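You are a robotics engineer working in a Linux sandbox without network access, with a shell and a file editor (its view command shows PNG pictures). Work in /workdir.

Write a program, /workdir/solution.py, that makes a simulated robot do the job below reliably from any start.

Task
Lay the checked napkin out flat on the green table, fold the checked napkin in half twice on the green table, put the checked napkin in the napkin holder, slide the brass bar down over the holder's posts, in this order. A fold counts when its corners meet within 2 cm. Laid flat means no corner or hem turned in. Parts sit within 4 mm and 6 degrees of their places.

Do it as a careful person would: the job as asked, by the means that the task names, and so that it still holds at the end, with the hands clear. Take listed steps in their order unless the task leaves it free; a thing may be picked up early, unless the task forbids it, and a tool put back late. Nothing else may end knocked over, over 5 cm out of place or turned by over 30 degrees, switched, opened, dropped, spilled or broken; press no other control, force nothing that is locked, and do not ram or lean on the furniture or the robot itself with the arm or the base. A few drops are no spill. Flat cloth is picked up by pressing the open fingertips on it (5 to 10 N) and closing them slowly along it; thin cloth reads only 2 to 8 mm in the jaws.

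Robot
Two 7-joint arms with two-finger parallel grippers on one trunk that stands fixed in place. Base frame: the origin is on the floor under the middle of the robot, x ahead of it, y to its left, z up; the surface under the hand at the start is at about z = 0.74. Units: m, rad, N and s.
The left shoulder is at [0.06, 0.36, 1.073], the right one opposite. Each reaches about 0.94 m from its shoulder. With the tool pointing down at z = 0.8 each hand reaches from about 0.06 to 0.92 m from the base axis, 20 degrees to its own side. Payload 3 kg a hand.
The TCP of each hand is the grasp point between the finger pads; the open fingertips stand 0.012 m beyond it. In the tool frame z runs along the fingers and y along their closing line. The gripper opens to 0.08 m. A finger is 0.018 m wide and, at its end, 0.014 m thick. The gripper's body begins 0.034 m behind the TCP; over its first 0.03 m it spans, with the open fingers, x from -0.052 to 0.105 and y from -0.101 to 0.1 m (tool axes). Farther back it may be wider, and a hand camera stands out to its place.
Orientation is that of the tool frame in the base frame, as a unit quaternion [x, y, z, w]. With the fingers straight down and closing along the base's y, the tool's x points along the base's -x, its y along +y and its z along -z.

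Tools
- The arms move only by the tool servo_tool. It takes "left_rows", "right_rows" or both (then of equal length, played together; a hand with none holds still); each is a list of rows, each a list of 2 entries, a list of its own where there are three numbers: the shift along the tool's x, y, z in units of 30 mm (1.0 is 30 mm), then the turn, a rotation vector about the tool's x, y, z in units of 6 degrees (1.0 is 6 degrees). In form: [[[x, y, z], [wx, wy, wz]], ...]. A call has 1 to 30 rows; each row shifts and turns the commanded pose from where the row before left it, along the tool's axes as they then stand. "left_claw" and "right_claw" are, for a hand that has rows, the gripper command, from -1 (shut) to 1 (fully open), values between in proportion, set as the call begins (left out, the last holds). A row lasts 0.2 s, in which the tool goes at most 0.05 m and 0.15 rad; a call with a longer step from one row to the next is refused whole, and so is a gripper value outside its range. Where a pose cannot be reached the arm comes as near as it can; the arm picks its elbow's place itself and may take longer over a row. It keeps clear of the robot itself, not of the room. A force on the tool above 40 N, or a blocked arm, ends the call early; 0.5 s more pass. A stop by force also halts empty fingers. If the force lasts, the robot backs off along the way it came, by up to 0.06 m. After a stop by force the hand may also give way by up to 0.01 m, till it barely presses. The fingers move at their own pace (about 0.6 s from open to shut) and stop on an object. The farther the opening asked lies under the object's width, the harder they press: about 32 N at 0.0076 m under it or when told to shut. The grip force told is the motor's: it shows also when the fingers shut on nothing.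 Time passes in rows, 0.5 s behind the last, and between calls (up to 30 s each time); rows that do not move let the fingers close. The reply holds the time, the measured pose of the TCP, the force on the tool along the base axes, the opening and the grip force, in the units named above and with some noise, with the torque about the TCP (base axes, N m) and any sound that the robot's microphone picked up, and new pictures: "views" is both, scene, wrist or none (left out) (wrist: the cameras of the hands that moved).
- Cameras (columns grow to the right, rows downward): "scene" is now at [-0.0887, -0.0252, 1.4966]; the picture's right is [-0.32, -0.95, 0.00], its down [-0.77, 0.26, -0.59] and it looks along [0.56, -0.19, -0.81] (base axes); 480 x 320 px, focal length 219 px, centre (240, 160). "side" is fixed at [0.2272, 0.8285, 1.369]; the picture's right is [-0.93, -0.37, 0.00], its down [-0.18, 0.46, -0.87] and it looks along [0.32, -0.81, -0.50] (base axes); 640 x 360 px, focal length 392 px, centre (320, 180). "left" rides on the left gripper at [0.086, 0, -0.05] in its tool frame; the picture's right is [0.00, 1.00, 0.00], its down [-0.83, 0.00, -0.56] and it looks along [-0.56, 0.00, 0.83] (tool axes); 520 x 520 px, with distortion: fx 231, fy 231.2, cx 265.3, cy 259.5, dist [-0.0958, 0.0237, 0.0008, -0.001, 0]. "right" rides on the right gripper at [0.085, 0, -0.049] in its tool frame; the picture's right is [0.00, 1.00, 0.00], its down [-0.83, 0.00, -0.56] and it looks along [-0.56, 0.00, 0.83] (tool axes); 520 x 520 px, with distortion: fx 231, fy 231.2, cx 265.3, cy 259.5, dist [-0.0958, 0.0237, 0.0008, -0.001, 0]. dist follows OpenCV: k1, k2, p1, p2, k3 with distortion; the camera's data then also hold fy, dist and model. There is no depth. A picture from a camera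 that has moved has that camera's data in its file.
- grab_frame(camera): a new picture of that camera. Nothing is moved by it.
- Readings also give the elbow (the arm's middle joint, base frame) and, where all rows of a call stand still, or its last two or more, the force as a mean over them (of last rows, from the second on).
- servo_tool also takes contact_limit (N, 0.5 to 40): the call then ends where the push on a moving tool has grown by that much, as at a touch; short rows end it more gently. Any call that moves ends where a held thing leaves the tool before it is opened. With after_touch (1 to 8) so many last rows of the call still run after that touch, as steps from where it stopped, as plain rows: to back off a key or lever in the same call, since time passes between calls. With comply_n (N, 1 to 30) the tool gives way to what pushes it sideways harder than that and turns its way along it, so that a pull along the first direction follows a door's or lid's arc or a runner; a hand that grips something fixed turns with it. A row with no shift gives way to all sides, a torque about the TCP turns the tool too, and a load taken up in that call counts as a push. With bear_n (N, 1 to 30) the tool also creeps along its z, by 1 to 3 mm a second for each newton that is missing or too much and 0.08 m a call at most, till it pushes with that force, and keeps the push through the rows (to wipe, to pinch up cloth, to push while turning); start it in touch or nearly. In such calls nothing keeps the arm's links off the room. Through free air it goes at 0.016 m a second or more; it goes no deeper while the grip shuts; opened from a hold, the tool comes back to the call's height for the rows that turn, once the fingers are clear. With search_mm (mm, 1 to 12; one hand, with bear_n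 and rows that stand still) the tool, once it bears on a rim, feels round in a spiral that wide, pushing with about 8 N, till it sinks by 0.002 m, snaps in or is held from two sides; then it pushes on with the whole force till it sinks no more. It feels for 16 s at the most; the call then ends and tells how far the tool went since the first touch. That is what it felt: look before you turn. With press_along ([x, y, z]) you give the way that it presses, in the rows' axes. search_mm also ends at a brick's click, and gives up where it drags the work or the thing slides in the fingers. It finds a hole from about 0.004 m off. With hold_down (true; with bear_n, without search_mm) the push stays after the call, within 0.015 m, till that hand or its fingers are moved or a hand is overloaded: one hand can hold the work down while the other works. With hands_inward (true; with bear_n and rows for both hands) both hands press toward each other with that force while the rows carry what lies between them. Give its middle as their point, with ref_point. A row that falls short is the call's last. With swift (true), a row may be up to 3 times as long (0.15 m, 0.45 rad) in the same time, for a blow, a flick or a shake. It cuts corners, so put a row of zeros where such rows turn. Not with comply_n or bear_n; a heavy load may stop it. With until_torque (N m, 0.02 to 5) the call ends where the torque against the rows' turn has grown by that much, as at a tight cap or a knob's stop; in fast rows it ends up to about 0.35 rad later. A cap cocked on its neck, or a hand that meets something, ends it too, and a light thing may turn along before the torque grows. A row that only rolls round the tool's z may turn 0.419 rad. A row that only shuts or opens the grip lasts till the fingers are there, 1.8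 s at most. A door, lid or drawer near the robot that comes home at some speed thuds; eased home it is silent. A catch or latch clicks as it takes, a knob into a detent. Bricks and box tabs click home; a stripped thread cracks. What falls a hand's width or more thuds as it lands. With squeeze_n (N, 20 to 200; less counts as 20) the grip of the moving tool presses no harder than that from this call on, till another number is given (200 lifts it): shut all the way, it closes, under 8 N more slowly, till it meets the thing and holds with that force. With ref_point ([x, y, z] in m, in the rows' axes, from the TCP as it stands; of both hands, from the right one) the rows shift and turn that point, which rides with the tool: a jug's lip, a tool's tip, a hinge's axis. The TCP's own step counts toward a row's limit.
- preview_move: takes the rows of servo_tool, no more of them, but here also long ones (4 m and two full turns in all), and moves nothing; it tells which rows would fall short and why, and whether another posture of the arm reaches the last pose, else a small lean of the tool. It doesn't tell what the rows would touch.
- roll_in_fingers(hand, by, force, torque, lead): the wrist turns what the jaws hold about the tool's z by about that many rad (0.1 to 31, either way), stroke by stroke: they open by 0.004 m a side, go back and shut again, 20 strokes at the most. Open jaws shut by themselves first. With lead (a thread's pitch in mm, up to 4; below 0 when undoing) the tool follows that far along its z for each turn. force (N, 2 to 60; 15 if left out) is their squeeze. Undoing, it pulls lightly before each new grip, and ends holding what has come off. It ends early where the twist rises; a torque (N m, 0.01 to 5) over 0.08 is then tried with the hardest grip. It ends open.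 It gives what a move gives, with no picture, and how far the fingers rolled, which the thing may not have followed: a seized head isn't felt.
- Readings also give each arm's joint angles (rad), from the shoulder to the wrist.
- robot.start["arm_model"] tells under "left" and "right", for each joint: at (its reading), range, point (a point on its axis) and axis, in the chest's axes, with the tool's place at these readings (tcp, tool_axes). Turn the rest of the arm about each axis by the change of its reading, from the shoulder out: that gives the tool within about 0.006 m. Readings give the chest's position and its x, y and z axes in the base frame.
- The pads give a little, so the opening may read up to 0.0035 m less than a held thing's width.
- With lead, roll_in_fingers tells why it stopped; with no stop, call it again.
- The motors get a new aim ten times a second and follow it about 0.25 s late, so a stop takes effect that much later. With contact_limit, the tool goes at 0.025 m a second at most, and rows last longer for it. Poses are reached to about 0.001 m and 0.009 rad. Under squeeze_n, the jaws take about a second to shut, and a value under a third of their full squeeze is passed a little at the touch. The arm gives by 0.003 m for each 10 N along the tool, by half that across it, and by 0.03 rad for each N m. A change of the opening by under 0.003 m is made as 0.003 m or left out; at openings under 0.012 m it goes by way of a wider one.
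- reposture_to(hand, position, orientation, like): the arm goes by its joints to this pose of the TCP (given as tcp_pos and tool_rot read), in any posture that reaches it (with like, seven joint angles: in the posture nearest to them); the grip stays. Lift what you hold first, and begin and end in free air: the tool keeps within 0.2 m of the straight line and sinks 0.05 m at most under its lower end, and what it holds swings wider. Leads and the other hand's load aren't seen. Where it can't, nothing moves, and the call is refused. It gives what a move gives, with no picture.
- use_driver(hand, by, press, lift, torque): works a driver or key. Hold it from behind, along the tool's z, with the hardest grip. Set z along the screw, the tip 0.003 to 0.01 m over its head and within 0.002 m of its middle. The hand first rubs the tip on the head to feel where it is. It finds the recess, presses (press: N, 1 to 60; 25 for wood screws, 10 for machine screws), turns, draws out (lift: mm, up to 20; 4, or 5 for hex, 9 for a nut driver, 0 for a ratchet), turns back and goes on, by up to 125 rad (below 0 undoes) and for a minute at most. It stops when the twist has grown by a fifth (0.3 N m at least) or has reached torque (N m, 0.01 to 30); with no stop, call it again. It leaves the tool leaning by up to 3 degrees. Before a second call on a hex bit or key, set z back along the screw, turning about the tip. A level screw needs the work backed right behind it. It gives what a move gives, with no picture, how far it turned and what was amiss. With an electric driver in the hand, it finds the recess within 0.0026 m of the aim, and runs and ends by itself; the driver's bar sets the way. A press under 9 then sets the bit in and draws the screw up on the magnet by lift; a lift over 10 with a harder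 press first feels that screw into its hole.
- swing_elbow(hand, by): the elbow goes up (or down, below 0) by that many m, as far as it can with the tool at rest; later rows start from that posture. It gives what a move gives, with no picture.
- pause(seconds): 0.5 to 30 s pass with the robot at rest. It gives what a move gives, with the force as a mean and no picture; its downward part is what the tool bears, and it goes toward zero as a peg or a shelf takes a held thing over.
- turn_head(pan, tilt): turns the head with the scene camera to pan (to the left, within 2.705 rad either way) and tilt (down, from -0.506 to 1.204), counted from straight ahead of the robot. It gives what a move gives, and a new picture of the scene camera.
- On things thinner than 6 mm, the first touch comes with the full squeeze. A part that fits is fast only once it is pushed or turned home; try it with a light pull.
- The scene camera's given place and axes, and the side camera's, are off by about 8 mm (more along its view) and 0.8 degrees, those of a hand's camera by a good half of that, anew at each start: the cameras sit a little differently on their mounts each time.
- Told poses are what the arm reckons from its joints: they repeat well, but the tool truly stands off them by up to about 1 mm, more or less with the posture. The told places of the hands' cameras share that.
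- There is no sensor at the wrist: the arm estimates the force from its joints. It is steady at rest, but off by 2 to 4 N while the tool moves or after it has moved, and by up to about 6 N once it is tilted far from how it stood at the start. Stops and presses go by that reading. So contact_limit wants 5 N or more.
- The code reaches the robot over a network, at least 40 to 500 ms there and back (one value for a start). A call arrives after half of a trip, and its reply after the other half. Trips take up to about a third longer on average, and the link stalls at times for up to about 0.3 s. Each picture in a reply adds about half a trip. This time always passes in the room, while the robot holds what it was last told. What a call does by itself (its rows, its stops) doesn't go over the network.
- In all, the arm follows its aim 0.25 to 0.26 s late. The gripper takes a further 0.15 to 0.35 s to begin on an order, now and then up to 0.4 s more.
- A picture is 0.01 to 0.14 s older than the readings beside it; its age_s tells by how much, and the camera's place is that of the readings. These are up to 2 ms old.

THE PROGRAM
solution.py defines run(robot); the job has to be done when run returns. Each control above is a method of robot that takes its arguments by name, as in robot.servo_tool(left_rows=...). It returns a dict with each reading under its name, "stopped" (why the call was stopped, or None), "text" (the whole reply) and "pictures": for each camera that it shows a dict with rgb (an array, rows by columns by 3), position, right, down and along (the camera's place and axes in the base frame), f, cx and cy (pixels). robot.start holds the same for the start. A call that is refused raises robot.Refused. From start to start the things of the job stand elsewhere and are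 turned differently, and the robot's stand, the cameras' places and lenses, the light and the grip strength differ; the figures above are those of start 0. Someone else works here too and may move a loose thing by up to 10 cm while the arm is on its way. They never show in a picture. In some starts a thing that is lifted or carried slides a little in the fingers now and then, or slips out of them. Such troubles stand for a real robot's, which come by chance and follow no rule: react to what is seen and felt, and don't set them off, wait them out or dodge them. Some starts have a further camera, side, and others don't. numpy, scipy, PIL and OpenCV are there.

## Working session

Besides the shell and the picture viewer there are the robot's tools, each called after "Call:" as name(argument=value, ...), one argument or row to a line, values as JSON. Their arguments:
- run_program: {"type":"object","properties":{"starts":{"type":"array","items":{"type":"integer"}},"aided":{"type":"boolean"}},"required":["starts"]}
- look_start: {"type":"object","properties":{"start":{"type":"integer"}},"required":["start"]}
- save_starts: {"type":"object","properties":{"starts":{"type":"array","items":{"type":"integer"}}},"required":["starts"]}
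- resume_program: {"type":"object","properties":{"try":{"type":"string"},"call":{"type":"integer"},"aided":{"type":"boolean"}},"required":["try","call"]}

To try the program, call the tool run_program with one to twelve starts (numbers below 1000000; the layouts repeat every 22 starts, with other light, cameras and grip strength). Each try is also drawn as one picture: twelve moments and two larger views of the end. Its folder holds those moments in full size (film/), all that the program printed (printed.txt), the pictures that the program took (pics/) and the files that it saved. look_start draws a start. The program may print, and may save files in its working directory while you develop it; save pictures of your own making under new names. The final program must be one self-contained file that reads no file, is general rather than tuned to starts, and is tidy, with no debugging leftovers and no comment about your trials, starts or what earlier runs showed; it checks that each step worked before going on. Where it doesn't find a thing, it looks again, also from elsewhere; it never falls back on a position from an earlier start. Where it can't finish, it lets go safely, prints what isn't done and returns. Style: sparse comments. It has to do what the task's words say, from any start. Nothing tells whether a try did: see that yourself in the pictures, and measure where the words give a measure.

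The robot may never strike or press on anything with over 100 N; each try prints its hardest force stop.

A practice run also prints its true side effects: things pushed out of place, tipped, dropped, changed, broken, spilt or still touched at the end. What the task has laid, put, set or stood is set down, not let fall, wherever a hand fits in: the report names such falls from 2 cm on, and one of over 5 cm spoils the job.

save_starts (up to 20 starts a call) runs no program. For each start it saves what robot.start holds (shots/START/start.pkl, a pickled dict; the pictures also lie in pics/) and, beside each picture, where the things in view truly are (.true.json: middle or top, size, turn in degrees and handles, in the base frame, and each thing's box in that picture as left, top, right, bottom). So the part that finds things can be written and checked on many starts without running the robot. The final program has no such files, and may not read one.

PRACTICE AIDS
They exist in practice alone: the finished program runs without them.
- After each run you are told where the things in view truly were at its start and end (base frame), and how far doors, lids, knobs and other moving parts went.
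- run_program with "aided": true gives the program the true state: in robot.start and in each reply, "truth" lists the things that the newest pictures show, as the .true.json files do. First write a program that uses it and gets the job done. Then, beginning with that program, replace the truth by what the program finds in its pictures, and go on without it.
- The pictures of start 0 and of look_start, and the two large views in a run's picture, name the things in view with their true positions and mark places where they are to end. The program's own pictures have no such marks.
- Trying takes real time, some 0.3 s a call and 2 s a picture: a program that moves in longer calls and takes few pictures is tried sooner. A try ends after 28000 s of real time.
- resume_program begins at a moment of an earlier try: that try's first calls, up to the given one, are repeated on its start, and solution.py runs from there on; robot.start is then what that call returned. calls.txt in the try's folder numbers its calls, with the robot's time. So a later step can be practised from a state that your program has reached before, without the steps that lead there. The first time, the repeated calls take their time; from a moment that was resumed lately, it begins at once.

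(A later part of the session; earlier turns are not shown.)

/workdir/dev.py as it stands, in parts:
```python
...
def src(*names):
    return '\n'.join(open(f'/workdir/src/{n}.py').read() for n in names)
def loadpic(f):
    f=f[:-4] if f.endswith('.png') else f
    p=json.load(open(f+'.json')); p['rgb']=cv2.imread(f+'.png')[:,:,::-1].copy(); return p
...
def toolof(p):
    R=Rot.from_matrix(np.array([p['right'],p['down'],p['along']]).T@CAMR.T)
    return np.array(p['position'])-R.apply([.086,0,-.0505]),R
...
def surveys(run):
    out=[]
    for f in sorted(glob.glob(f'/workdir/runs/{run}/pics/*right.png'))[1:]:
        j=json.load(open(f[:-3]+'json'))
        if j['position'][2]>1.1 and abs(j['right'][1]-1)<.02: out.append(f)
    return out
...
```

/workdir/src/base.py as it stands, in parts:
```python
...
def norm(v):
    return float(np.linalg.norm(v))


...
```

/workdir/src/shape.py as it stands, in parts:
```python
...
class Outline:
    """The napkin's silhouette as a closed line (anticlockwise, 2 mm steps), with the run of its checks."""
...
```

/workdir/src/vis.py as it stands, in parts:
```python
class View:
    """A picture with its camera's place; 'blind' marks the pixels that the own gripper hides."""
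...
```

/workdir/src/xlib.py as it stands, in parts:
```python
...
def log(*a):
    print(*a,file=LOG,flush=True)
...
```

```bash
cd /workdir && cat dev.py pin.py sheet.py mo.py && python3 sheet.py 011 170 7 && python3 pin.py 011 | head -80
```

```text
import json,pickle,glob,os,sys
import numpy as np,cv2
from scipy.spatial.transform import Rotation as Rot
np.set_printoptions(precision=4,suppress=True,linewidth=200)
def src(*names):
    return '\n'.join(open(f'/workdir/src/{n}.py').read() for n in names)
def loadpic(f):
    f=f[:-4] if f.endswith('.png') else f
    p=json.load(open(f+'.json')); p['rgb']=cv2.imread(f+'.png')[:,:,::-1].copy(); return p
CAMR=np.array([[0,1,0],[-.827,0,-.562],[-.562,0,.827]]).T
def toolof(p):
    R=Rot.from_matrix(np.array([p['right'],p['down'],p['along']]).T@CAMR.T)
    return np.array(p['position'])-R.apply([.086,0,-.0505]),R
def save(name,ims,cols=4,size=None):
    ims=[np.clip(i,0,255).astype(np.uint8) for i in ims]
    ims=[np.dstack([i]*3) if i.ndim==2 else i for i in ims]
    if size: ims=[cv2.resize(i,None,fx=size/max(i.shape[:2]),fy=size/max(i.shape[:2]),interpolation=cv2.INTER_AREA) for i in ims]
    H=max(i.shape[0] for i in ims);W=max(i.shape[1] for i in ims)
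    ims=[cv2.copyMakeBorder(i,0,H-i.shape[0],0,W-i.shape[1],cv2.BORDER_CONSTANT) for i in ims]
    while len(ims)%cols: ims.append(ims[0]*0)
    cv2.imwrite(f'/workdir/v/{name}.png',np.vstack([np.hstack(ims[r:r+cols]) for r in range(0,len(ims),cols)])[:,:,::-1])
def surveys(run):
    out=[]
    for f in sorted(glob.glob(f'/workdir/runs/{run}/pics/*right.png'))[1:]:
        j=json.load(open(f[:-3]+'json'))
        if j['position'][2]>1.1 and abs(j['right'][1]-1)<.02: out.append(f)
    return out
def truthjob(Job,st_):
    class R: start={}
    j=Job(R); t=json.load(open(glob.glob(f'/workdir/shots/{st_%22}/pics/*scene.true.json')[0]))
    j.bot.s['truth']=t['things'] if isinstance(t,dict) else t
    j.find_layout(); return j
import re,glob,sys,numpy as np
for d in sorted(glob.glob('runs/'+sys.argv[1]+'*')):
    L=[l for l in open(d+'/log.txt') if l.startswith(('bear','shut','lift'))]
    out=[]
    for b,s,l in zip(L[::3],L[1::3],L[2::3]):
        P=lambda x:re.findall(r'\| (\w) \[(.*?)\] Fz(\S+) g(\S+) (\S+)',x); T=lambda x:int(x.split()[1][1:])
        for pb,ps,pl in zip(P(b),P(s),P(l)):
            p=np.array(pb[1].split(),float)
            if p[2]<.8: out.append('%s%s r%.2f z%.0f F%.0f/%.0f %ds g%.1f/%.1f %.0fN'%('*' if float(pl[3])<.0008 else ' ',pb[0],np.hypot(p[0]-.06,p[1]-(.36 if pb[0]=='l' else -.36)),p[2]*1000-750,float(pb[2]),float(ps[2]),T(s)-T(b),1000*float(ps[3]),1000*float(pl[3]),float(ps[4])))
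    print(d[9:],'|'.join(out))
import sys,glob,cv2,numpy as np
# sheet.py prefix size [maxcols] [skip]
pre,size=sys.argv[1],int(sys.argv[2]); mc=int(sys.argv[3]) if len(sys.argv)>3 else 8; skip=int(sys.argv[4]) if len(sys.argv)>4 else 0
rows=[]
for d in sorted(glob.glob('/workdir/runs/'+pre+'*')):
    fs=sorted(glob.glob(d+'/d[0-9]*.png'))[skip:]
    for k in range(0,max(len(fs),1),mc):
        row=np.zeros((size,size*mc,3),np.uint8)
        for i,f in enumerate(fs[k:k+mc]):
            im=cv2.imread(f); s=size/max(im.shape[:2]); im=cv2.resize(im,None,fx=s,fy=s,interpolation=cv2.INTER_AREA)[:size,:size]
            cv2.putText(im,d.split('start')[-1]+':'+f.split('/')[-1][1:-4],(2,12),0,.42,(0,255,255),1); row[:im.shape[0],i*size:i*size+im.shape[1]]=im
        rows.append(row)
cv2.imwrite('/workdir/v/a.png',np.vstack(rows))
import sys,cv2,numpy as np
# mo.py out cols size files...
out,cols,size=sys.argv[1],int(sys.argv[2]),int(sys.argv[3])
ims=[]
for f in sys.argv[4:]:
    im=cv2.imread(f)
    s=size/max(im.shape[:2]); im=cv2.resize(im,None,fx=s,fy=s,interpolation=cv2.INTER_AREA if s<1 else cv2.INTER_CUBIC)
    cv2.putText(im,f.split('/')[-1][:-4],(4,16),0,0.5,(0,255,255),1)
    ims.append(im)
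H=max(i.shape[0] for i in ims);W=max(i.shape[1] for i in ims)
ims=[cv2.copyMakeBorder(i,0,H-i.shape[0],0,W-i.shape[1],cv2.BORDER_CONSTANT) for i in ims]
while len(ims)%cols: ims.append(ims[0]*0)
cv2.imwrite(out,np.vstack([np.hstack(ims[r:r+cols]) for r in range(0,len(ims),cols)]))
start0  r r0.71 z6 F7/8 6s g7.7/6.4 12N|*r r0.35 z4 F2/6 4s g1.3/0.0 1N| r r0.56 z4 F8/7 6s g5.5/5.3 8N| r r0.36 z4 F1/8 6s g3.3/2.4 8N| l r0.71 z4 F7/8 7s g2.4/2.4 12N| r r0.48 z3 F8/9 7s g3.5/3.3 8N| r r0.44 z3 F6/16 3s g2.0/2.0 32N
start14  r r0.52 z4 F8/8 6s g3.3/3.0 6N| r r0.52 z4 F6/7 6s g2.6/2.0 5N|*r r0.52 z4 F8/8 7s g1.3/0.7 3N| r r0.42 z4 F7/8 6s g2.0/2.0 6N| r r0.31 z4 F14/18 3s g6.9/6.6 20N| l r0.81 z5 F9/8 7s g4.0/2.6 5N| r r0.54 z4 F8/7 7s g3.0/2.6 7N
start16  r r0.66 z5 F8/8 6s g4.8/4.8 12N| r r0.32 z4 F10/4 6s g2.2/2.2 9N| r r0.32 z4 F12/6 6s g3.6/3.6 13N| r r0.35 z4 F13/16 4s g1.6/1.6 42N| r r0.52 z5 F7/8 3s g4.0/3.8 42N| r r0.44 z4 F7/10 3s g3.6/2.8 42N
start18  r r0.49 z3 F7/8 6s g2.7/2.7 11N| r r0.46 z4 F7/12 4s g2.5/2.5 42N| l r0.82 z5 F8/8 6s g2.9/2.9 11N| r r0.50 z4 F8/7 6s g2.9/2.7 8N| l r0.73 z4 F8/8 7s g2.2/2.2 11N| r r0.52 z3 F7/8 7s g3.2/1.9 5N| l r0.79 z4 F8/8 6s g3.3/2.9 12N| r r0.61 z3 F7/7 6s g2.5/2.4 8N| l r0.73 z3 F8/9 7s g1.9/1.9 42N| r r0.45 z3 F7/7 7s g2.7/2.7 8N
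start2  r r0.53 z4 F8/7 6s g2.8/2.8 12N| r r0.49 z4 F9/8 6s g2.8/2.8 9N| r r0.42 z4 F8/10 6s g1.8/1.8 6N| r r0.48 z4 F8/8 7s g2.4/2.1 5N| l r0.72 z4 F8/8 4s g2.1/2.1 43N| r r0.49 z4 F8/7 4s g2.1/2.1 43N| r r0.48 z4 F7/8 6s g3.2/2.8 12N
start20  r r0.68 z4 F8/8 7s g4.3/3.6 8N| l r0.81 z5 F6/7 8s g2.3/2.3 12N| r r0.56 z3 F8/9 8s g2.3/2.0 17N| l r0.75 z4 F8/9 7s g2.6/2.6 7N| r r0.48 z3 F7/10 7s g2.0/2.0 45N| r r0.50 z3 F9/8 7s g4.3/2.0 11N| l r0.75 z3 F8/8 8s g2.6/2.3 7N| r r0.48 z4 F8/8 8s g2.3/2.3 10N| l r0.79 z4 F7/8 7s g2.6/2.6 7N| r r0.63 z3 F8/8 7s g3.3/2.0 7N
start3  r r0.55 z3 F8/8 6s g3.1/2.8 4N| r r0.41 z5 F8/8 6s g7.4/3.7 6N| r r0.44 z4 F15/8 6s g7.7/3.1 3N| r r0.51 z3 F8/8 6s g2.8/2.2 5N| l r0.78 z5 F9/8 7s g2.8/2.8 6N| r r0.49 z4 F6/8 7s g7.4/4.0 11N
start5  r r0.53 z4 F8/8 6s g2.5/2.2 6N| r r0.45 z4 F9/8 6s g4.6/3.9 6N| r r0.39 z3 F8/2 4s g2.1/2.1 35N| l r0.71 z4 F7/8 6s g2.2/2.1 6N| r r0.49 z4 F9/8 6s g2.7/2.7 6N| l r0.80 z5 F8/8 6s g4.3/4.3 12N| r r0.44 z3 F6/4 6s g3.4/3.4 4N| l r0.80 z5 F7/9 6s g3.1/2.8 7N| r r0.58 z3 F10/8 6s g2.0/2.0 34N
start7  r r0.52 z4 F8/8 6s g2.4/2.4 10N| l r0.82 z6 F5/10 6s g1.8/1.8 34N| r r0.50 z4 F8/8 6s g3.3/3.3 10N| l r0.78 z5 F6/9 6s g2.7/2.4 6N| r r0.55 z4 F8/9 6s g2.7/2.4 33N| r r0.59 z5 F7/8 6s g3.6/3.6 6N| r r0.35 z5 F5/8 6s g4.5/2.1 4N| l r0.81 z6 F8/8 6s g3.3/2.1 6N| r r0.50 z4 F8/8 6s g8.1/8.1 21N
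start9  r r0.63 z4 F6/9 3s g7.6/3.1 15N| r r0.37 z4 F1/3 5s g2.4/2.4 3N| l r0.80 z5 F6/8 3s g2.0/2.0 28N| r r0.50 z3 F7/8 3s g2.0/2.0 28N| l r0.82 z6 F6/9 6s g2.8/2.5 3N| r r0.43 z3 F6/8 6s g11.6/2.1 26N| r r0.36 z4 F3/3 6s g4.6/4.3 5N| r r0.54 z3 F8/9 4s g3.5/3.4 28N
```

View /workdir/v/a.png

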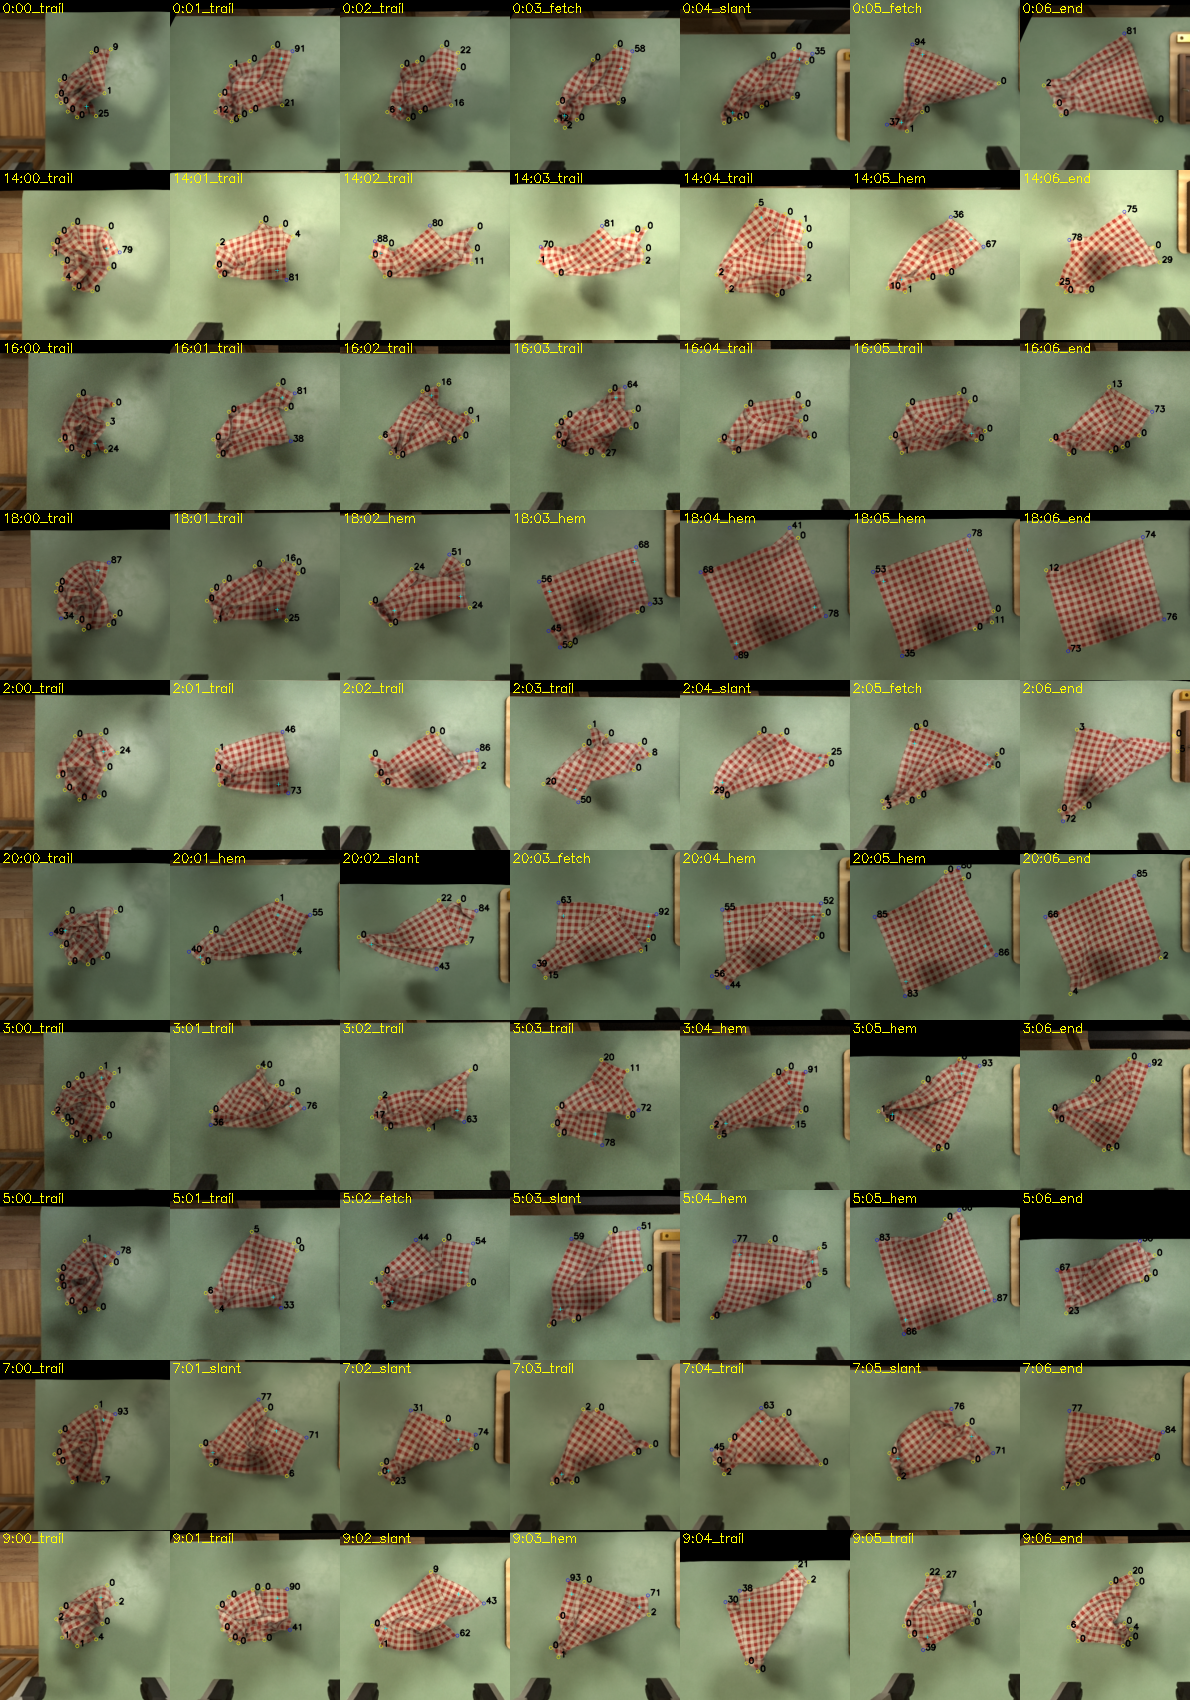

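```bash
cd /workdir && python3 mo.py v/b.png 4 380 runs/011_start18/d03* runs/011_start18/d04* runs/011_start18/d05* runs/011_start18/d06* runs/011_start20/d04* runs/011_start20/d05* runs/011_start20/d06* runs/011_start5/d05* && grep -h -E "K call|flat\?|SURVEY" runs/011_start18/log.txt runs/011_start20/log.txt runs/011_start5/log.txt | cut -c1-260 | tail -50; grep -h '!!' runs/011_*/log.txt | cut -c1-220 | head -50
```

```text
SURVEY 5 area 0.932 [(array([ 0.411, -0.629]), 0.53), (array([ 0.694, -0.531]), 0.35), (array([ 0.581, -0.23 ]), 0.11), (array([ 0.29 , -0.306]), 0.78)]
flat? [0.303 0.347 0.303 0.347] [0.001 0.007 0.001 0.303] 0.9648182885858761
     K call 122 real 426 [[0.665, -0.571, 0.741], [0.41, -0.623, 0.74], [0.321, -0.319, 0.745], [0.562, -0.261, 0.75]] 0.84 top 0.764 
SURVEY 6 area 0.913 [(array([ 0.399, -0.645]), 0.12), (array([ 0.672, -0.572]), 0.73), (array([ 0.565, -0.25 ]), 0.76), (array([ 0.289, -0.322]), 0.74)]
flat? [0.303 0.35  0.303 0.35 ] [0.005 0.299 0.004 0.017] 0.9381007234286748
flat? [0.303 0.35  0.303 0.35 ] [0.005 0.299 0.004 0.017] 0.9381007234286748
     K call 8 real 14 [[0.687, -0.67, 0.741], [0.647, -0.777, 0.741], [0.598, -0.821, 0.782], [0.528, -0.636, 0.741]] 0.23 top 0.806 
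SURVEY 0 area 0.249 [(array([ 0.601, -0.836]), 0.49)]
flat? [0.178 0.216 0.178 0.216] [0.228 0.06  0.118 0.25 ] 0.7080537303735664
     K call 23 real 97 [[0.42, -0.272, 0.763], [0.524, -0.403, 0.751], [0.54, -0.663, 0.741], [0.379, -0.4, 0.755]] 0.42 top 0.772 
SURVEY 1 area 0.440 [(array([ 0.538, -0.668]), 0.4), (array([ 0.415, -0.261]), 0.55)]
flat? [0.182 0.41  0.182 0.41 ] [0.062 0.137 0.045 0.12 ] 0.6441546422491943
     K call 44 real 185 [[0.401, -0.255, 0.75], [0.557, -0.38, 0.752], [0.475, -0.637, 0.741], [0.336, -0.366, 0.748]] 0.42 top 0.771 
SURVEY 2 area 0.440 [(array([ 0.562, -0.376]), 0.43), (array([ 0.367, -0.244]), 0.84), (array([ 0.333, -0.37 ]), 0.22)]
flat? [0.201 0.4   0.201 0.4  ] [0.083 0.288 0.201 0.118] 0.5981415466710914
     K call 64 real 268 [[0.504, -0.225, 0.741], [0.465, -0.548, 0.741], [0.672, -0.632, 0.741], [0.483, -0.368, 0.751]] 0.54 top 0.766 
SURVEY 3 area 0.574 [(array([ 0.463, -0.554]), 0.63), (array([ 0.676, -0.635]), 0.39), (array([ 0.715, -0.598]), 0.15), (array([ 0.503, -0.225]), 0.92)]
flat? [0.228 0.435 0.228 0.435] [0.122 0.129 0.047 0.106] 0.6300371718624505
     K call 78 real 311 [[0.45, -0.225, 0.741], [0.47, -0.552, 0.741], [0.689, -0.589, 0.741], [0.451, -0.375, 0.753]] 0.57 top 0.76 
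SURVEY 4 area 0.598 [(array([ 0.467, -0.558]), 0.55), (array([ 0.691, -0.592]), 0.56), (array([ 0.729, -0.54 ]), 0.44), (array([ 0.447, -0.225]), 0.52)]
flat? [0.234 0.434 0.234 0.434] [0.133 0.131 0.025 0.101] 0.6421904517259921
     K call 99 real 389 [[0.29, -0.345, 0.741], [0.493, -0.593, 0.743], [0.717, -0.525, 0.742], [0.579, -0.222, 0.741]] 0.86 top 0.756 
SURVEY 5 area 0.902 [(array([ 0.452, -0.628]), 0.85), (array([ 0.719, -0.527]), 0.83), (array([ 0.581, -0.221]), 0.86), (array([ 0.287, -0.347]), 0.8)]
flat? [0.334 0.335 0.334 0.335] [0.004 0.047 0.004 0.012] 0.8776632439400899
     K call 120 real 454 [[0.357, -0.325, 0.741], [0.489, -0.62, 0.741], [0.716, -0.543, 0.741], [0.597, -0.251, 0.741]] 0.82 top 0.764 
SURVEY 6 area 0.858 [(array([ 0.49 , -0.623]), 0.66), (array([ 0.353, -0.324]), 0.85)]
flat? [0.3   0.334 0.3   0.334] [0.003 0.028 0.272 0.299] 0.9323167947910825
flat? [0.3   0.334 0.3   0.334] [0.003 0.028 0.272 0.299] 0.9323167947910825
     K call 8 real 12 [[0.618, -0.765, 0.741], [0.561, -0.866, 0.741], [0.542, -0.876, 0.783], [0.425, -0.684, 0.741]] 0.27 top 0.8 
SURVEY 0 area 0.278 [(array([ 0.424, -0.685]), 0.78)]
flat? [0.167 0.238 0.167 0.238] [0.169 0.284 0.229 0.009] 0.7633827174419752
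     K call 22 real 74 [[0.453, -0.432, 0.756], [0.333, -0.383, 0.74], [0.434, -0.473, 0.741], [0.482, -0.622, 0.744]] 0.47 top 0.774 
SURVEY 1 area 0.487 [(array([ 0.533, -0.422]), 0.33)]
flat? [0.256 0.286 0.256 0.286] [0.337 0.265 0.067 0.219] 0.724373564221592
     K call 36 real 136 [[0.479, -0.7, 0.759], [0.341, -0.553, 0.751], [0.352, -0.36, 0.741], [0.435, -0.512, 0.741]] 0.49 top 0.775 
SURVEY 2 area 0.505 [(array([ 0.337, -0.552]), 0.44), (array([ 0.349, -0.361]), 0.54)]
flat? [0.212 0.36  0.212 0.36 ] [0.087 0.194 0.289 0.125] 0.7199031999050767
     K call 50 real 178 [[0.569, -0.571, 0.759], [0.282, -0.495, 0.75], [0.247, -0.266, 0.741], [0.368, -0.405, 0.741]] 0.59 top 0.768 
SURVEY 3 area 0.600 [(array([ 0.281, -0.497]), 0.59), (array([ 0.245, -0.27 ]), 0.51)]
flat? [0.273 0.354 0.273 0.354] [0.003 0.125 0.302 0.271] 0.675338214751334
     K call 72 real 246 [[0.649, -0.672, 0.758], [0.397, -0.598, 0.741], [0.417, -0.315, 0.753], [0.396, -0.48, 0.741]] 0.52 top 0.77 
SURVEY 4 area 0.526 [(array([ 0.398, -0.595]), 0.77)]
flat? [0.257 0.368 0.257 0.368] [0.286 0.082 0.27  0.385] 0.604938803456073
     K call 94 real 315 [[0.652, -0.581, 0.744], [0.331, -0.673, 0.742], [0.232, -0.39, 0.741], [0.538, -0.274, 0.746]] 0.9 top 0.773 
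SURVEY 5 area 0.912 [(array([ 0.334, -0.669]), 0.83), (array([ 0.648, -0.579]), 0.86), (array([ 0.536, -0.275]), 0.87), (array([ 0.233, -0.394]), 0.66)]
flat? [0.332 0.326 0.332 0.326] [0.011 0.022 0.006 0.009] 0.9163160705121993
     K call 116 real 366 [[0.426, -0.673, 0.741], [0.397, -0.655, 0.741], [0.287, -0.36, 0.741], [0.35, -0.38, 0.741]] 0.37 top 0.788 
SURVEY 6 area 0.382 [(array([ 0.328, -0.691]), 0.67), (array([ 0.473, -0.661]), 0.23), (array([ 0.229, -0.413]), 0.5)]
flat? [0.147 0.343 0.147 0.343] [0.027 0.025 0.15  0.136] 0.8276635403695043
flat? [0.147 0.343 0.147 0.343] [0.027 0.025 0.15  0.136] 0.8276635403695043
   !! 25 servo_tool 55.1 stopped in row 4 (right hand): the force on the tool passed its limit at 40 N (the readings are from after the stop); the commanded pose is now the measured one
   !! 26 servo_tool 56.5 stopped in row 4 (right hand): the force on the tool passed its limit at 40 N (the readings are from after the stop); the commanded pose is now the measured one
   !! 28 servo_tool 58.1 stopped in row 1 (right hand): the force on the tool passed its limit at 40 N (the readings are from after the stop); the commanded pose is now the measured one
   !! 104 servo_tool 196.3 right hand out of reach, approached as far as the arm can: row 3 (row 3: joint 5, 6 at its end (1 is at the shoulder); short by 0.005 m and 0.017 rad)
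   !! 85 servo_tool 182.7 left hand out of reach, approached as far as the arm can: row 9 (row 9: the arm would meet the other arm; short by 0.016 m and 0.035 rad)
   !! 44 servo_tool 99.8 left hand out of reach, approached as far as the arm can: row 10 (row 10: the arm would meet the other arm; short by 0.025 m and 0.017 rad)
   !! 86 servo_tool 187.8 left hand out of reach, approached as far as the arm can: row 12 (row 12: the arm would meet the other arm; short by 0.005 m and 0.0 rad)
   !! 72 servo_tool 161.3 left hand out of reach, approached as far as the arm can: row 8 (row 8: the arm would meet the other arm; short by 0.009 m and 0.017 rad)
   !! 52 servo_tool 130.3 left hand out of reach, approached as far as the arm can: row 8 (row 8: the arm would meet the other arm; short by 0.013 m and 0.035 rad)
   !! 85 servo_tool 181.8 left hand out of reach, approached as far as the arm can: row 16 (row 16: the arm would meet the other arm; short by 0.01 m and 0.017 rad)
   !! 58 servo_tool 116.8 stopped in row 10 (left hand): the arm was blocked (arm near the other arm); the commanded pose is now the measured one
   !! 102 servo_tool 204.2 left hand out of reach, approached as far as the arm can: row 10 (row 10: the arm would meet the other arm; short by 0.02 m and 0.017 rad)
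   !! 104 servo_tool 205.1 left hand out of reach, approached as far as the arm can: row 1 (row 1: the arm would meet the other arm; short by 0.014 m and 0.052 rad)
   !! 29 servo_tool 65.8 left hand out of reach, approached as far as the arm can: row 8 (row 8: the arm would meet the other arm; short by 0.044 m and 0.035 rad)
   !! 50 servo_tool 108.4 left hand out of reach, approached as far as the arm can: row 10 (row 10: the arm would meet the other arm; short by 0.032 m and 0.052 rad)
   !! 99 servo_tool 210.9 left hand out of reach, approached as far as the arm can: row 8 (row 8: the arm would meet the other arm; short by 0.032 m and 0.035 rad)
   !! 26 servo_tool 57.0 stopped in row 4 (right hand): the force on the tool passed its limit at 40 N (the readings are from after the stop); the commanded pose is now the measured one
   !! 27 servo_tool 58.5 stopped in row 4 (right hand): the force on the tool passed its limit at 40 N (the readings are from after the stop); the commanded pose is now the measured one
   !! 28 servo_tool 60.1 stopped in row 4 (right hand): the force on the tool passed its limit at 40 N (the readings are from after the stop); the commanded pose is now the measured one
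   !! 30 servo_tool 62.3 stopped in row 1 (right hand): the force on the tool passed its limit at 40 N (the readings are from after the stop); the commanded pose is now the measured one
   !! 31 servo_tool 63.9 stopped in row 1 (right hand): the force on the tool passed its limit at 40 N (the readings are from after the stop); the commanded pose is now the measured one
   !! 49 servo_tool 98.0 left hand out of reach, approached as far as the arm can: row 8 (row 8: the arm would meet the other arm; short by 0.02 m and 0.035 rad) / stopped in row 8 (left hand): the arm was blocked (arm n
   !! 89 servo_tool 172.2 stopped in row 4 (right hand): the force on the tool passed its limit at 40 N (the readings are from after the stop); the commanded pose is now the measured one
```

View /workdir/v/b.png

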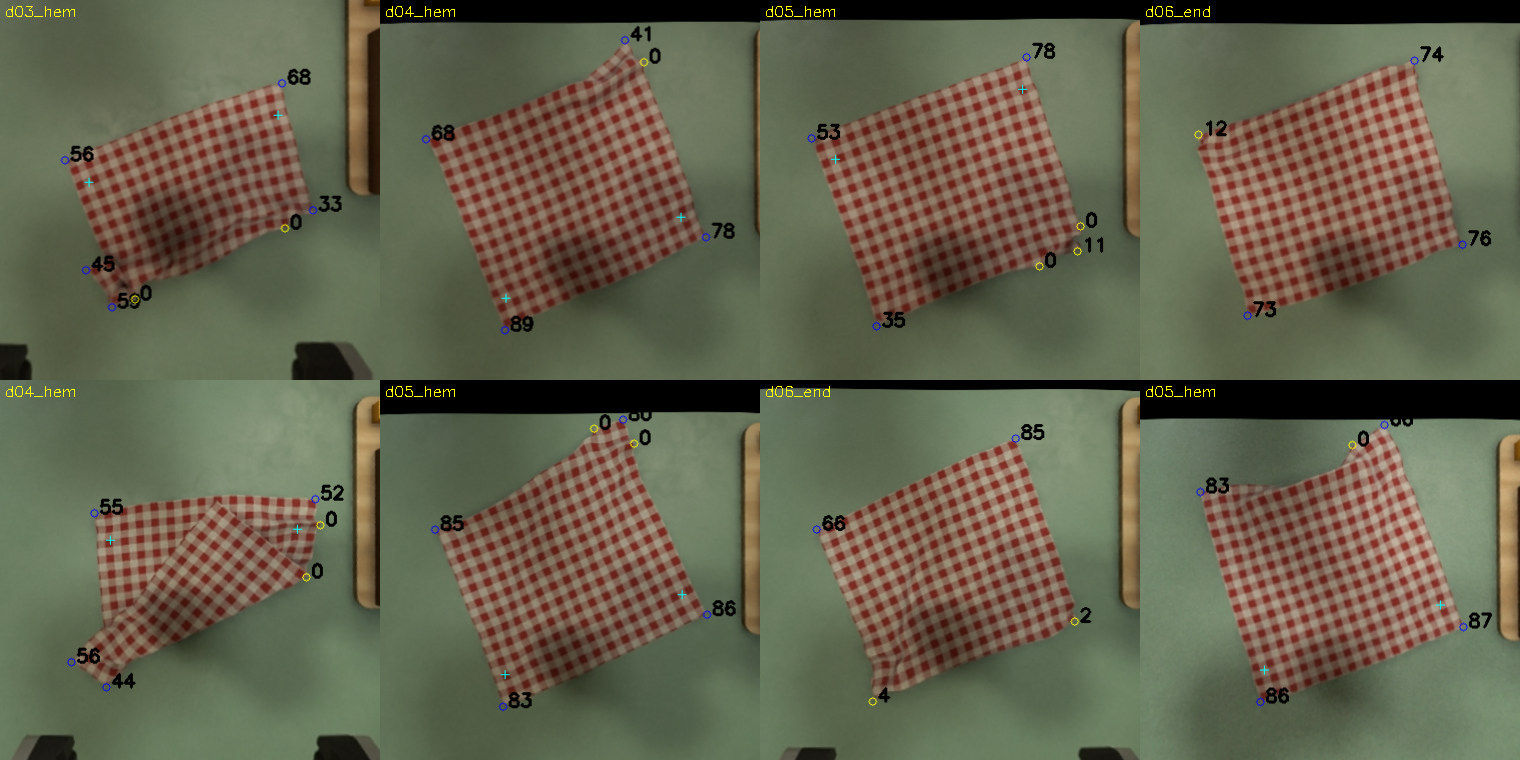

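```bash
cd /workdir && ls runs | tr '\n' ' ' | cut -c1-1500; echo; ls runs/011_start16 runs/011_start16/pics | head -120 | tr '\n' ' '; cat t6.py; nproc; python3 -c "import mujoco" ; python3 -c "import sklearn"; python3 -c "import torch"; python3 -c "import numba"; which gcc g++ cc clang
```

```text
003_start0 004_start0 004_start1 004_start2 004_start3 005_start14 005_start18 005_start2 005_start3 005_start5 005_start7 006_start18 006_start2 006_start3 006_start5 007_start14 007_start18 007_start2 007_start3 007_start5 007_start9 008_start14 008_start18 008_start2 008_start3 008_start5 008_start9 009_start14 010_start0 010_start1 010_start11 010_start14 010_start16 010_start18 010_start2 010_start20 010_start3 010_start5 010_start7 010_start9 011_start0 011_start14 011_start16 011_start18 011_start2 011_start20 011_start3 011_start5 011_start7 011_start9 

runs/011_start16: calls.txt d00_trail.png d01_trail.png d02_trail.png d03_trail.png d04_trail.png d05_trail.png d06_end.png film film.png log.txt pics printed.txt s000_0r_bear.png s001_0r_down.png s002_0r_free.png s003_1r_bear.png s004_1r_down.png s005_1r_free.png s006_2r_bear.png s007_2r_down.png s008_2r_free.png s009_3r_bear.png s010_3r_down.png s011_3r_free.png s012_4r_bear.png s013_4r_down.png s014_4r_free.png s015_5r_bear.png s016_5r_down.png s017_5r_free.png solution.py  runs/011_start16/pics: 000_left.json 000_left.png 000_right.json 000_right.png 000_scene.json 000_scene.png 000_side.json 000_side.png 004_right.json 004_right.png 007_right.json 007_right.png 009_right.json 009_right.png 014_right.json 014_right.png 022_right.json 022_right.png 025_right.json 025_right.png 028_right.json 028_right.png 033_right.json 033_right.png 040_right.json 040_right.png 043_right.json 043_right.png 046_right.json 046_right.png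 051_right.json 051_right.png 058_right.json 058_right.png 061_right.json 061_right.png 064_right.json 064_right.png 069_right.json 069_right.png 076_right.json 076_right.png 079_right.json 079_right.png 082_right.json 082_right.png 086_right.json 086_right.png 093_right.json 093_right.png 096_right.json 096_right.png 098_right.json 098_right.png 103_right.json 103_right.png 109_right.json 109_right.png 113_right.json 113_right.png 115_right.json 115_right.png from dev import *
os.chdir('/tmp'); exec(open('/workdir/solution.py').read()); log=lambda *a:print(*a)
j=truthjob(Job,1); e=np.array([.54,-.279]); p=xyz(e,.752)
for yaw in (-236,-66): rot=stance('left',p,yaw); print(reach_lean('left',p),yaw_lean(rot),j.clear_of_holder(p,rot),rot.apply([0,1,0]))
ims=[]
for r,k in (('010_start14',1),('010_start2',1)):
    p=loadpic(surveys(r)[k]); v=View(p,*toolof(p)); sh=Outline(v,v.p[:2],.742,size=.6); r0,b0=table_hue(v); red,blue=hues(sh.rgb)
    print(r0,b0,np.percentile(sh.rgb[sh.mask],[10,50,90],axis=0).ravel(),np.percentile(sh.rgb[grow(sh.mask,20)&~grow(sh.mask,8)],[10,50,90],axis=0).ravel())
    ims+=[sh.rgb,(red-r0)*500+50,(blue-b0)*500+100,sh.mask*255]
save('a',ims)
2Traceback (most recent call last):
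  File "<string>", line 1, in <module>
    import sklearn
ModuleNotFoundError: No module named 'sklearn'
Traceback (most recent call last):
  File "<string>", line 1, in <module>
    import torch
ModuleNotFoundError: No module named 'torch'
Traceback (most recent call last):
  File "<string>", line 1, in <module>
    import numba
ModuleNotFoundError: No module named 'numba'
which: no gcc in (/usr/local/sbin:/usr/local/bin:/usr/sbin:/usr/bin:/sbin:/bin)
which: no g++ in (/usr/local/sbin:/usr/local/bin:/usr/sbin:/usr/bin:/sbin:/bin)
which: no cc in (/usr/local/sbin:/usr/local/bin:/usr/sbin:/usr/bin:/sbin:/bin)
which: no clang in (/usr/local/sbin:/usr/local/bin:/usr/sbin:/usr/bin:/sbin:/bin)
```

```bash
cd /workdir && cat > t7.py <<'EOF'
from dev import *
import re,ast
os.chdir('/tmp'); exec(src('base','vis','shape'))
data=[]
for d in sorted(glob.glob('/workdir/runs/01[01]*')):
    run=d.split('/')[-1]
    for l in open(d+'/log.txt'):
        m=re.match(r'\s+K call (\d+) real \d+ (\[\[.*?\]\]) (\S+)',l)
        if not m: continue
        fs=[f for k in (0,1,-1) for f in glob.glob(d+'/pics/%03d_right.png'%(int(m[1])+k))]
        if not fs: print('none',run,m[1]); continue
        p=loadpic(fs[0]); v=View(p,*toolof(p)); K=np.array(ast.literal_eval(m[2]))
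        sh=Outline(v,v.p[:2],.742)
        tips=sh.tips()
        hit=[min(tips,key=lambda t:norm(t['at']-k[:2])) for k in K]
        ex=[norm(t['at']-k[:2])<.022 for t,k in zip(hit,K)]
        adj=[(round(norm(K[i,:2]-K[i-1,:2]),2),round(hit[i]['score'],1),round(hit[i-1]['score'],1)) for i in range(4) if ex[i] and ex[i-1]]
        false=[round(t['score'],1) for t in tips if t['score']>.25 and min(norm(t['at']-k[:2]) for k in K)>.022]
        print(run[1:3],run[9:],m[3],''.join('%d'%min(9,10*t['score']) if e else '.' for t,e in zip(hit,ex)),[tuple(map(float,a)) for a in adj],[float(f) for f in false] or '')
        data.append((run,fs[0],K))
pickle.dump(data,open('/workdir/surv.pkl','wb'))
EOF
python3 t7.py | awk '{k=$1" "$2; if(k!=p){printf "\n%s: ",k; p=k}; $1="";$2=""; gsub(/ /,""); printf "%s | ",$0}'
```

```text
10 0: 0.222..0[(0.24,0.2,0.1)] | 0.2220.0[(0.24,0.2,0.1),(0.11,0.0,0.2)] | 
none 010_start0: 29 | 
10 0: 0.37..00[(0.13,0.1,0.0)] | 0.37..02[(0.13,0.2,0.0)] | 0.49....[][0.9] | 
none 010_start0: 90 | 
10 1: 0.250..0[(0.16,0.0,0.0)] | 0.3208..[(0.13,0.9,0.0)] | 0.34.8..[] | 0.46....[][0.4] | 
none 010_start1: 70 | 84 | 
10 1: 0.36....[] | 
10 11: 0.270070[(0.16,0.0,0.1),(0.11,0.0,0.0),(0.05,0.7,0.0),(0.21,0.1,0.7)] | 0.28.00.[(0.05,0.0,0.0)] | 
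none 010_start11: 35 | 
10 11: 0.35...9[] | 0.89....[][0.3] | 0.8888..[(0.33,0.8,0.9)][0.6] | 
none 010_start11: 110 | 
10 14: 0.290007[(0.17,0.0,0.8),(0.11,0.0,0.0),(0.03,0.0,0.0),(0.2,0.8,0.0)] | 0.66...0[] | 
none 010_start14: 35 | 49 | 68 | 
10 14: 0.69...7[][0.4] | 0.69....[] | 
10 16: 0.222..0[(0.17,0.3,0.0)] | 0.340...[] | 
none 010_start16: 35 | 49 | 
10 16: 0.35....[][0.4] | 0.35....[] | 0.4....[] | 
10 18: 0.2700.8[(0.19,0.0,0.8),(0.12,0.0,0.0)][0.3] | 0.45....[][0.9] | 
none 010_start18: 35 | 56 | 70 | Traceback (most recent call last):
  File "/workdir/t7.py", line 14, in <module>
    tips=sh.tips()
  File "<string>", line 290, in tips
AttributeError: 'Outline' object has no attribute 'line'
```

```bash
cd /workdir && cat > t7.py <<'EOF'
from dev import *
import re,ast
os.chdir('/tmp'); exec(src('base','vis','shape'))
def labelled(pre):
  for d in sorted(glob.glob('/workdir/runs/'+pre+'*')):
    run=d.split('/')[-1]
    ms=[m for m in (re.match(r'\s+K call (\d+) real \d+ (\[\[.*?\]\]) (\S+)',l) for l in open(d+'/log.txt')) if m]
    fs=surveys(run); ix=[int(f.split('/')[-1][:3]) for f in fs]
    fs=[f for f,i,j in zip(fs,ix,ix[1:]+[9999]) if j-i>4]
    if len(fs)!=len(ms): print('skip',run,len(fs),len(ms)); continue
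    for f,m in zip(fs,ms): yield run,f,np.array(ast.literal_eval(m[2])),m[3]
if __name__=='__main__':
    data=list(labelled('01[01]'))
    pickle.dump(data,open('/workdir/surv.pkl','wb'))
    last=None
    for run,f,K,op in data:
        p=loadpic(f); v=View(p,*toolof(p))
        sh=Outline(v,v.p[:2],.742)
        tips=sh.tips()
        hit=[min(tips,key=lambda t:norm(t['at']-k[:2])) for k in K]
        ex=[norm(t['at']-k[:2])<.025 for t,k in zip(hit,K)]
        adj=['%.0f'%(100*norm(K[i,:2]-K[i-1,:2])) for i in range(4) if ex[i] and ex[i-1] and norm(K[i,:2]-K[i-1,:2])>.14]
        false=['%d'%(10*t['score']) for t in tips if t['score']>.25 and min(norm(t['at']-k[:2]) for k in K)>.025]
        if run!=last: print('\n'+run[1:3],run[9:],end=': '); last=run
        print(op[1:],''.join('%d'%min(9,10*t['score']) if e else '.' for t,e in zip(hit,ex)),','.join(adj),'f'+''.join(false) if false else '',end='| ')
EOF
python3 t7.py
```

```text
skip 010_start0 6 7
skip 010_start9 6 7

10 1: .25 0..0 16 | .32 .800 26 | .34 .800 27 | .46 0711 22,16,33,16 | .84 7.05 32,31 f8| .31 0.00 18 | .36 0.2.  f5| 
10 11: .27 0070 16,21 | .28 0253 16,22 | .35 .71. 14 | .35 .77. 17 | .89 8800 31,33,28,31 f6| .88 58.0 30,33 f2| .85 87.5 32,33 f8| 
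10 14: .29 .008 20 | .66 0...  f6| .35 08.0 20 | .62 ...6  f4| .68 ...7  f4| .69 ...5  | .69 ...5  | 
10 16: .22 2..0 17 | .34 .72.  f4| .45 6.01 21 | .47 3.00 21 | .35 .00.  f4| .35 ..0.  | .4 .308 20,29 | 
10 18: .27 00.8 19 | .45 50.. 14 | .52 1...  f2| .27 4..1 28 f6| .31 ..00  f3| .43 ..0.  f2| .31 ..4.  f2| 
10 2: .26 0..2 18 | .45 .0..  | .4 007. 25 | .4 007. 25 | .4 007. 25 | .42 ..86 23 | .42 ..85 22 | 
10 20: .23 0040 16,20 | .24 0034 16,21 | .52 .4..  | .52 .3..  | .52 .3..  | .52 .7..  | .52 .7..  | 
10 3: .29 0000 23,23 | .35 .0.0  f83| .19 00.0 19 | .25 7.0.  | .26 6.0.  | .25 4.0.  | .27 5..0 26 | 
10 5: .27 0008 21,22 | .47 .70. 24 | .47 .50. 24 | .48 .30. 24 | .48 ..0.  | .59 .67. 28 | .58 .56. 28 | 
10 7: .29 0..9 24 | .46 08.. 15 | .28 ...6  | .47 76.5 23,20 f3| .43 77.4 24,18 f3| .42 76.5 23,20 | .44 67.6 24,20 f3| 
11 0: .22 3000 24,23 | .34 ..90 15 | .34 ..20 14 | .32 0.60 24 | .33 0.40 27,14 | .44 ..08 32 f4| .57 ..08 32 | 
11 14: .29 .007 20 | .32 .00.  f8| .34 860. 19,14 | .35 680. 21 | .56 ..00 23 | .33 0...  f62| .41 2708 15,33,15,28 f2| 
11 16: .22 2..0 17 | .35 ..7.  f3| .34 0...  | .31 .07.  | .3 00.0 22 | .36 0..0  | .36 ..7.  | 
11 18: .27 00.8 19 f3| .36 .0..  | .35 0.5.  f2| .62 367. 16,33 f63| .87 9.37 33,31 f7| .85 .591 33,28 f3| .84 7..7 33 f7| 
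11 2: .26 0..2 18 | .37 ..3.  f7| .38 008. 23,15 | .35 0050 22,22,20,25 f2| .45 2.2.  | .47 000. 27,28 | .52 .07. 30 | 
11 20: .23 0040 16,20 | .42 5.3.  | .42 .304 27,30 f7| .54 955. 33,22 | .57 555. 33,22 f4| .86 7.88 31,33 f8| .82 86.. 32 | 
11 3: .29 0000 23,23 | .34 000.  f47| .36 0.0.  f6| .41 077. 17 | .38 90..  | .48 9..0 32 | .48 9..0 32 | 
11 5: .27 0008 21,22 | .47 .0..  | .49 045. 20,19 | .59 055. 30,23 | .52 0710 32,26,28,17 | .9 8868 33,33,30,33 | .37 ..00  f74| 
11 7: .29 0..9 24 | .46 .70. 16 f7| .33 .72. 23 f2| .35 .000 24,24 | .37 .0..  f63| .41 ...7  f6| .49 770. 32,24 | 
11 9: .21 .0.0  | .33 .8.0  f3| .52 5..4 14 | .44 9.07 28,22 | .45 2.62 24,22 | .31 4002 24,20,24,20 f3| .3 .0.1  | 
```

```bash
cd /workdir && ls runs/011_start18/s*_[345]* runs/011_start18/h* | tr '\n' ' '; python3 mo.py v/b.png 6 270 runs/011_start18/s*_[345]*
```

```text
runs/011_start18/h008_2.png runs/011_start18/h015_3.png runs/011_start18/h022_4.png runs/011_start18/h029_5.png runs/011_start18/s013_3l_bear.png runs/011_start18/s014_3r_bear.png runs/011_start18/s016_3l_down.png runs/011_start18/s017_3r_down.png runs/011_start18/s018_3l_free.png runs/011_start18/s019_3r_free.png runs/011_start18/s020_4l_bear.png runs/011_start18/s021_4r_bear.png runs/011_start18/s023_4l_down.png runs/011_start18/s024_4r_down.png runs/011_start18/s025_4l_free.png runs/011_start18/s026_4r_free.png runs/011_start18/s027_5l_bear.png runs/011_start18/s028_5r_bear.png runs/011_start18/s030_5l_down.png runs/011_start18/s031_5r_down.png runs/011_start18/s032_5l_free.png runs/011_start18/s033_5r_free.png 
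```

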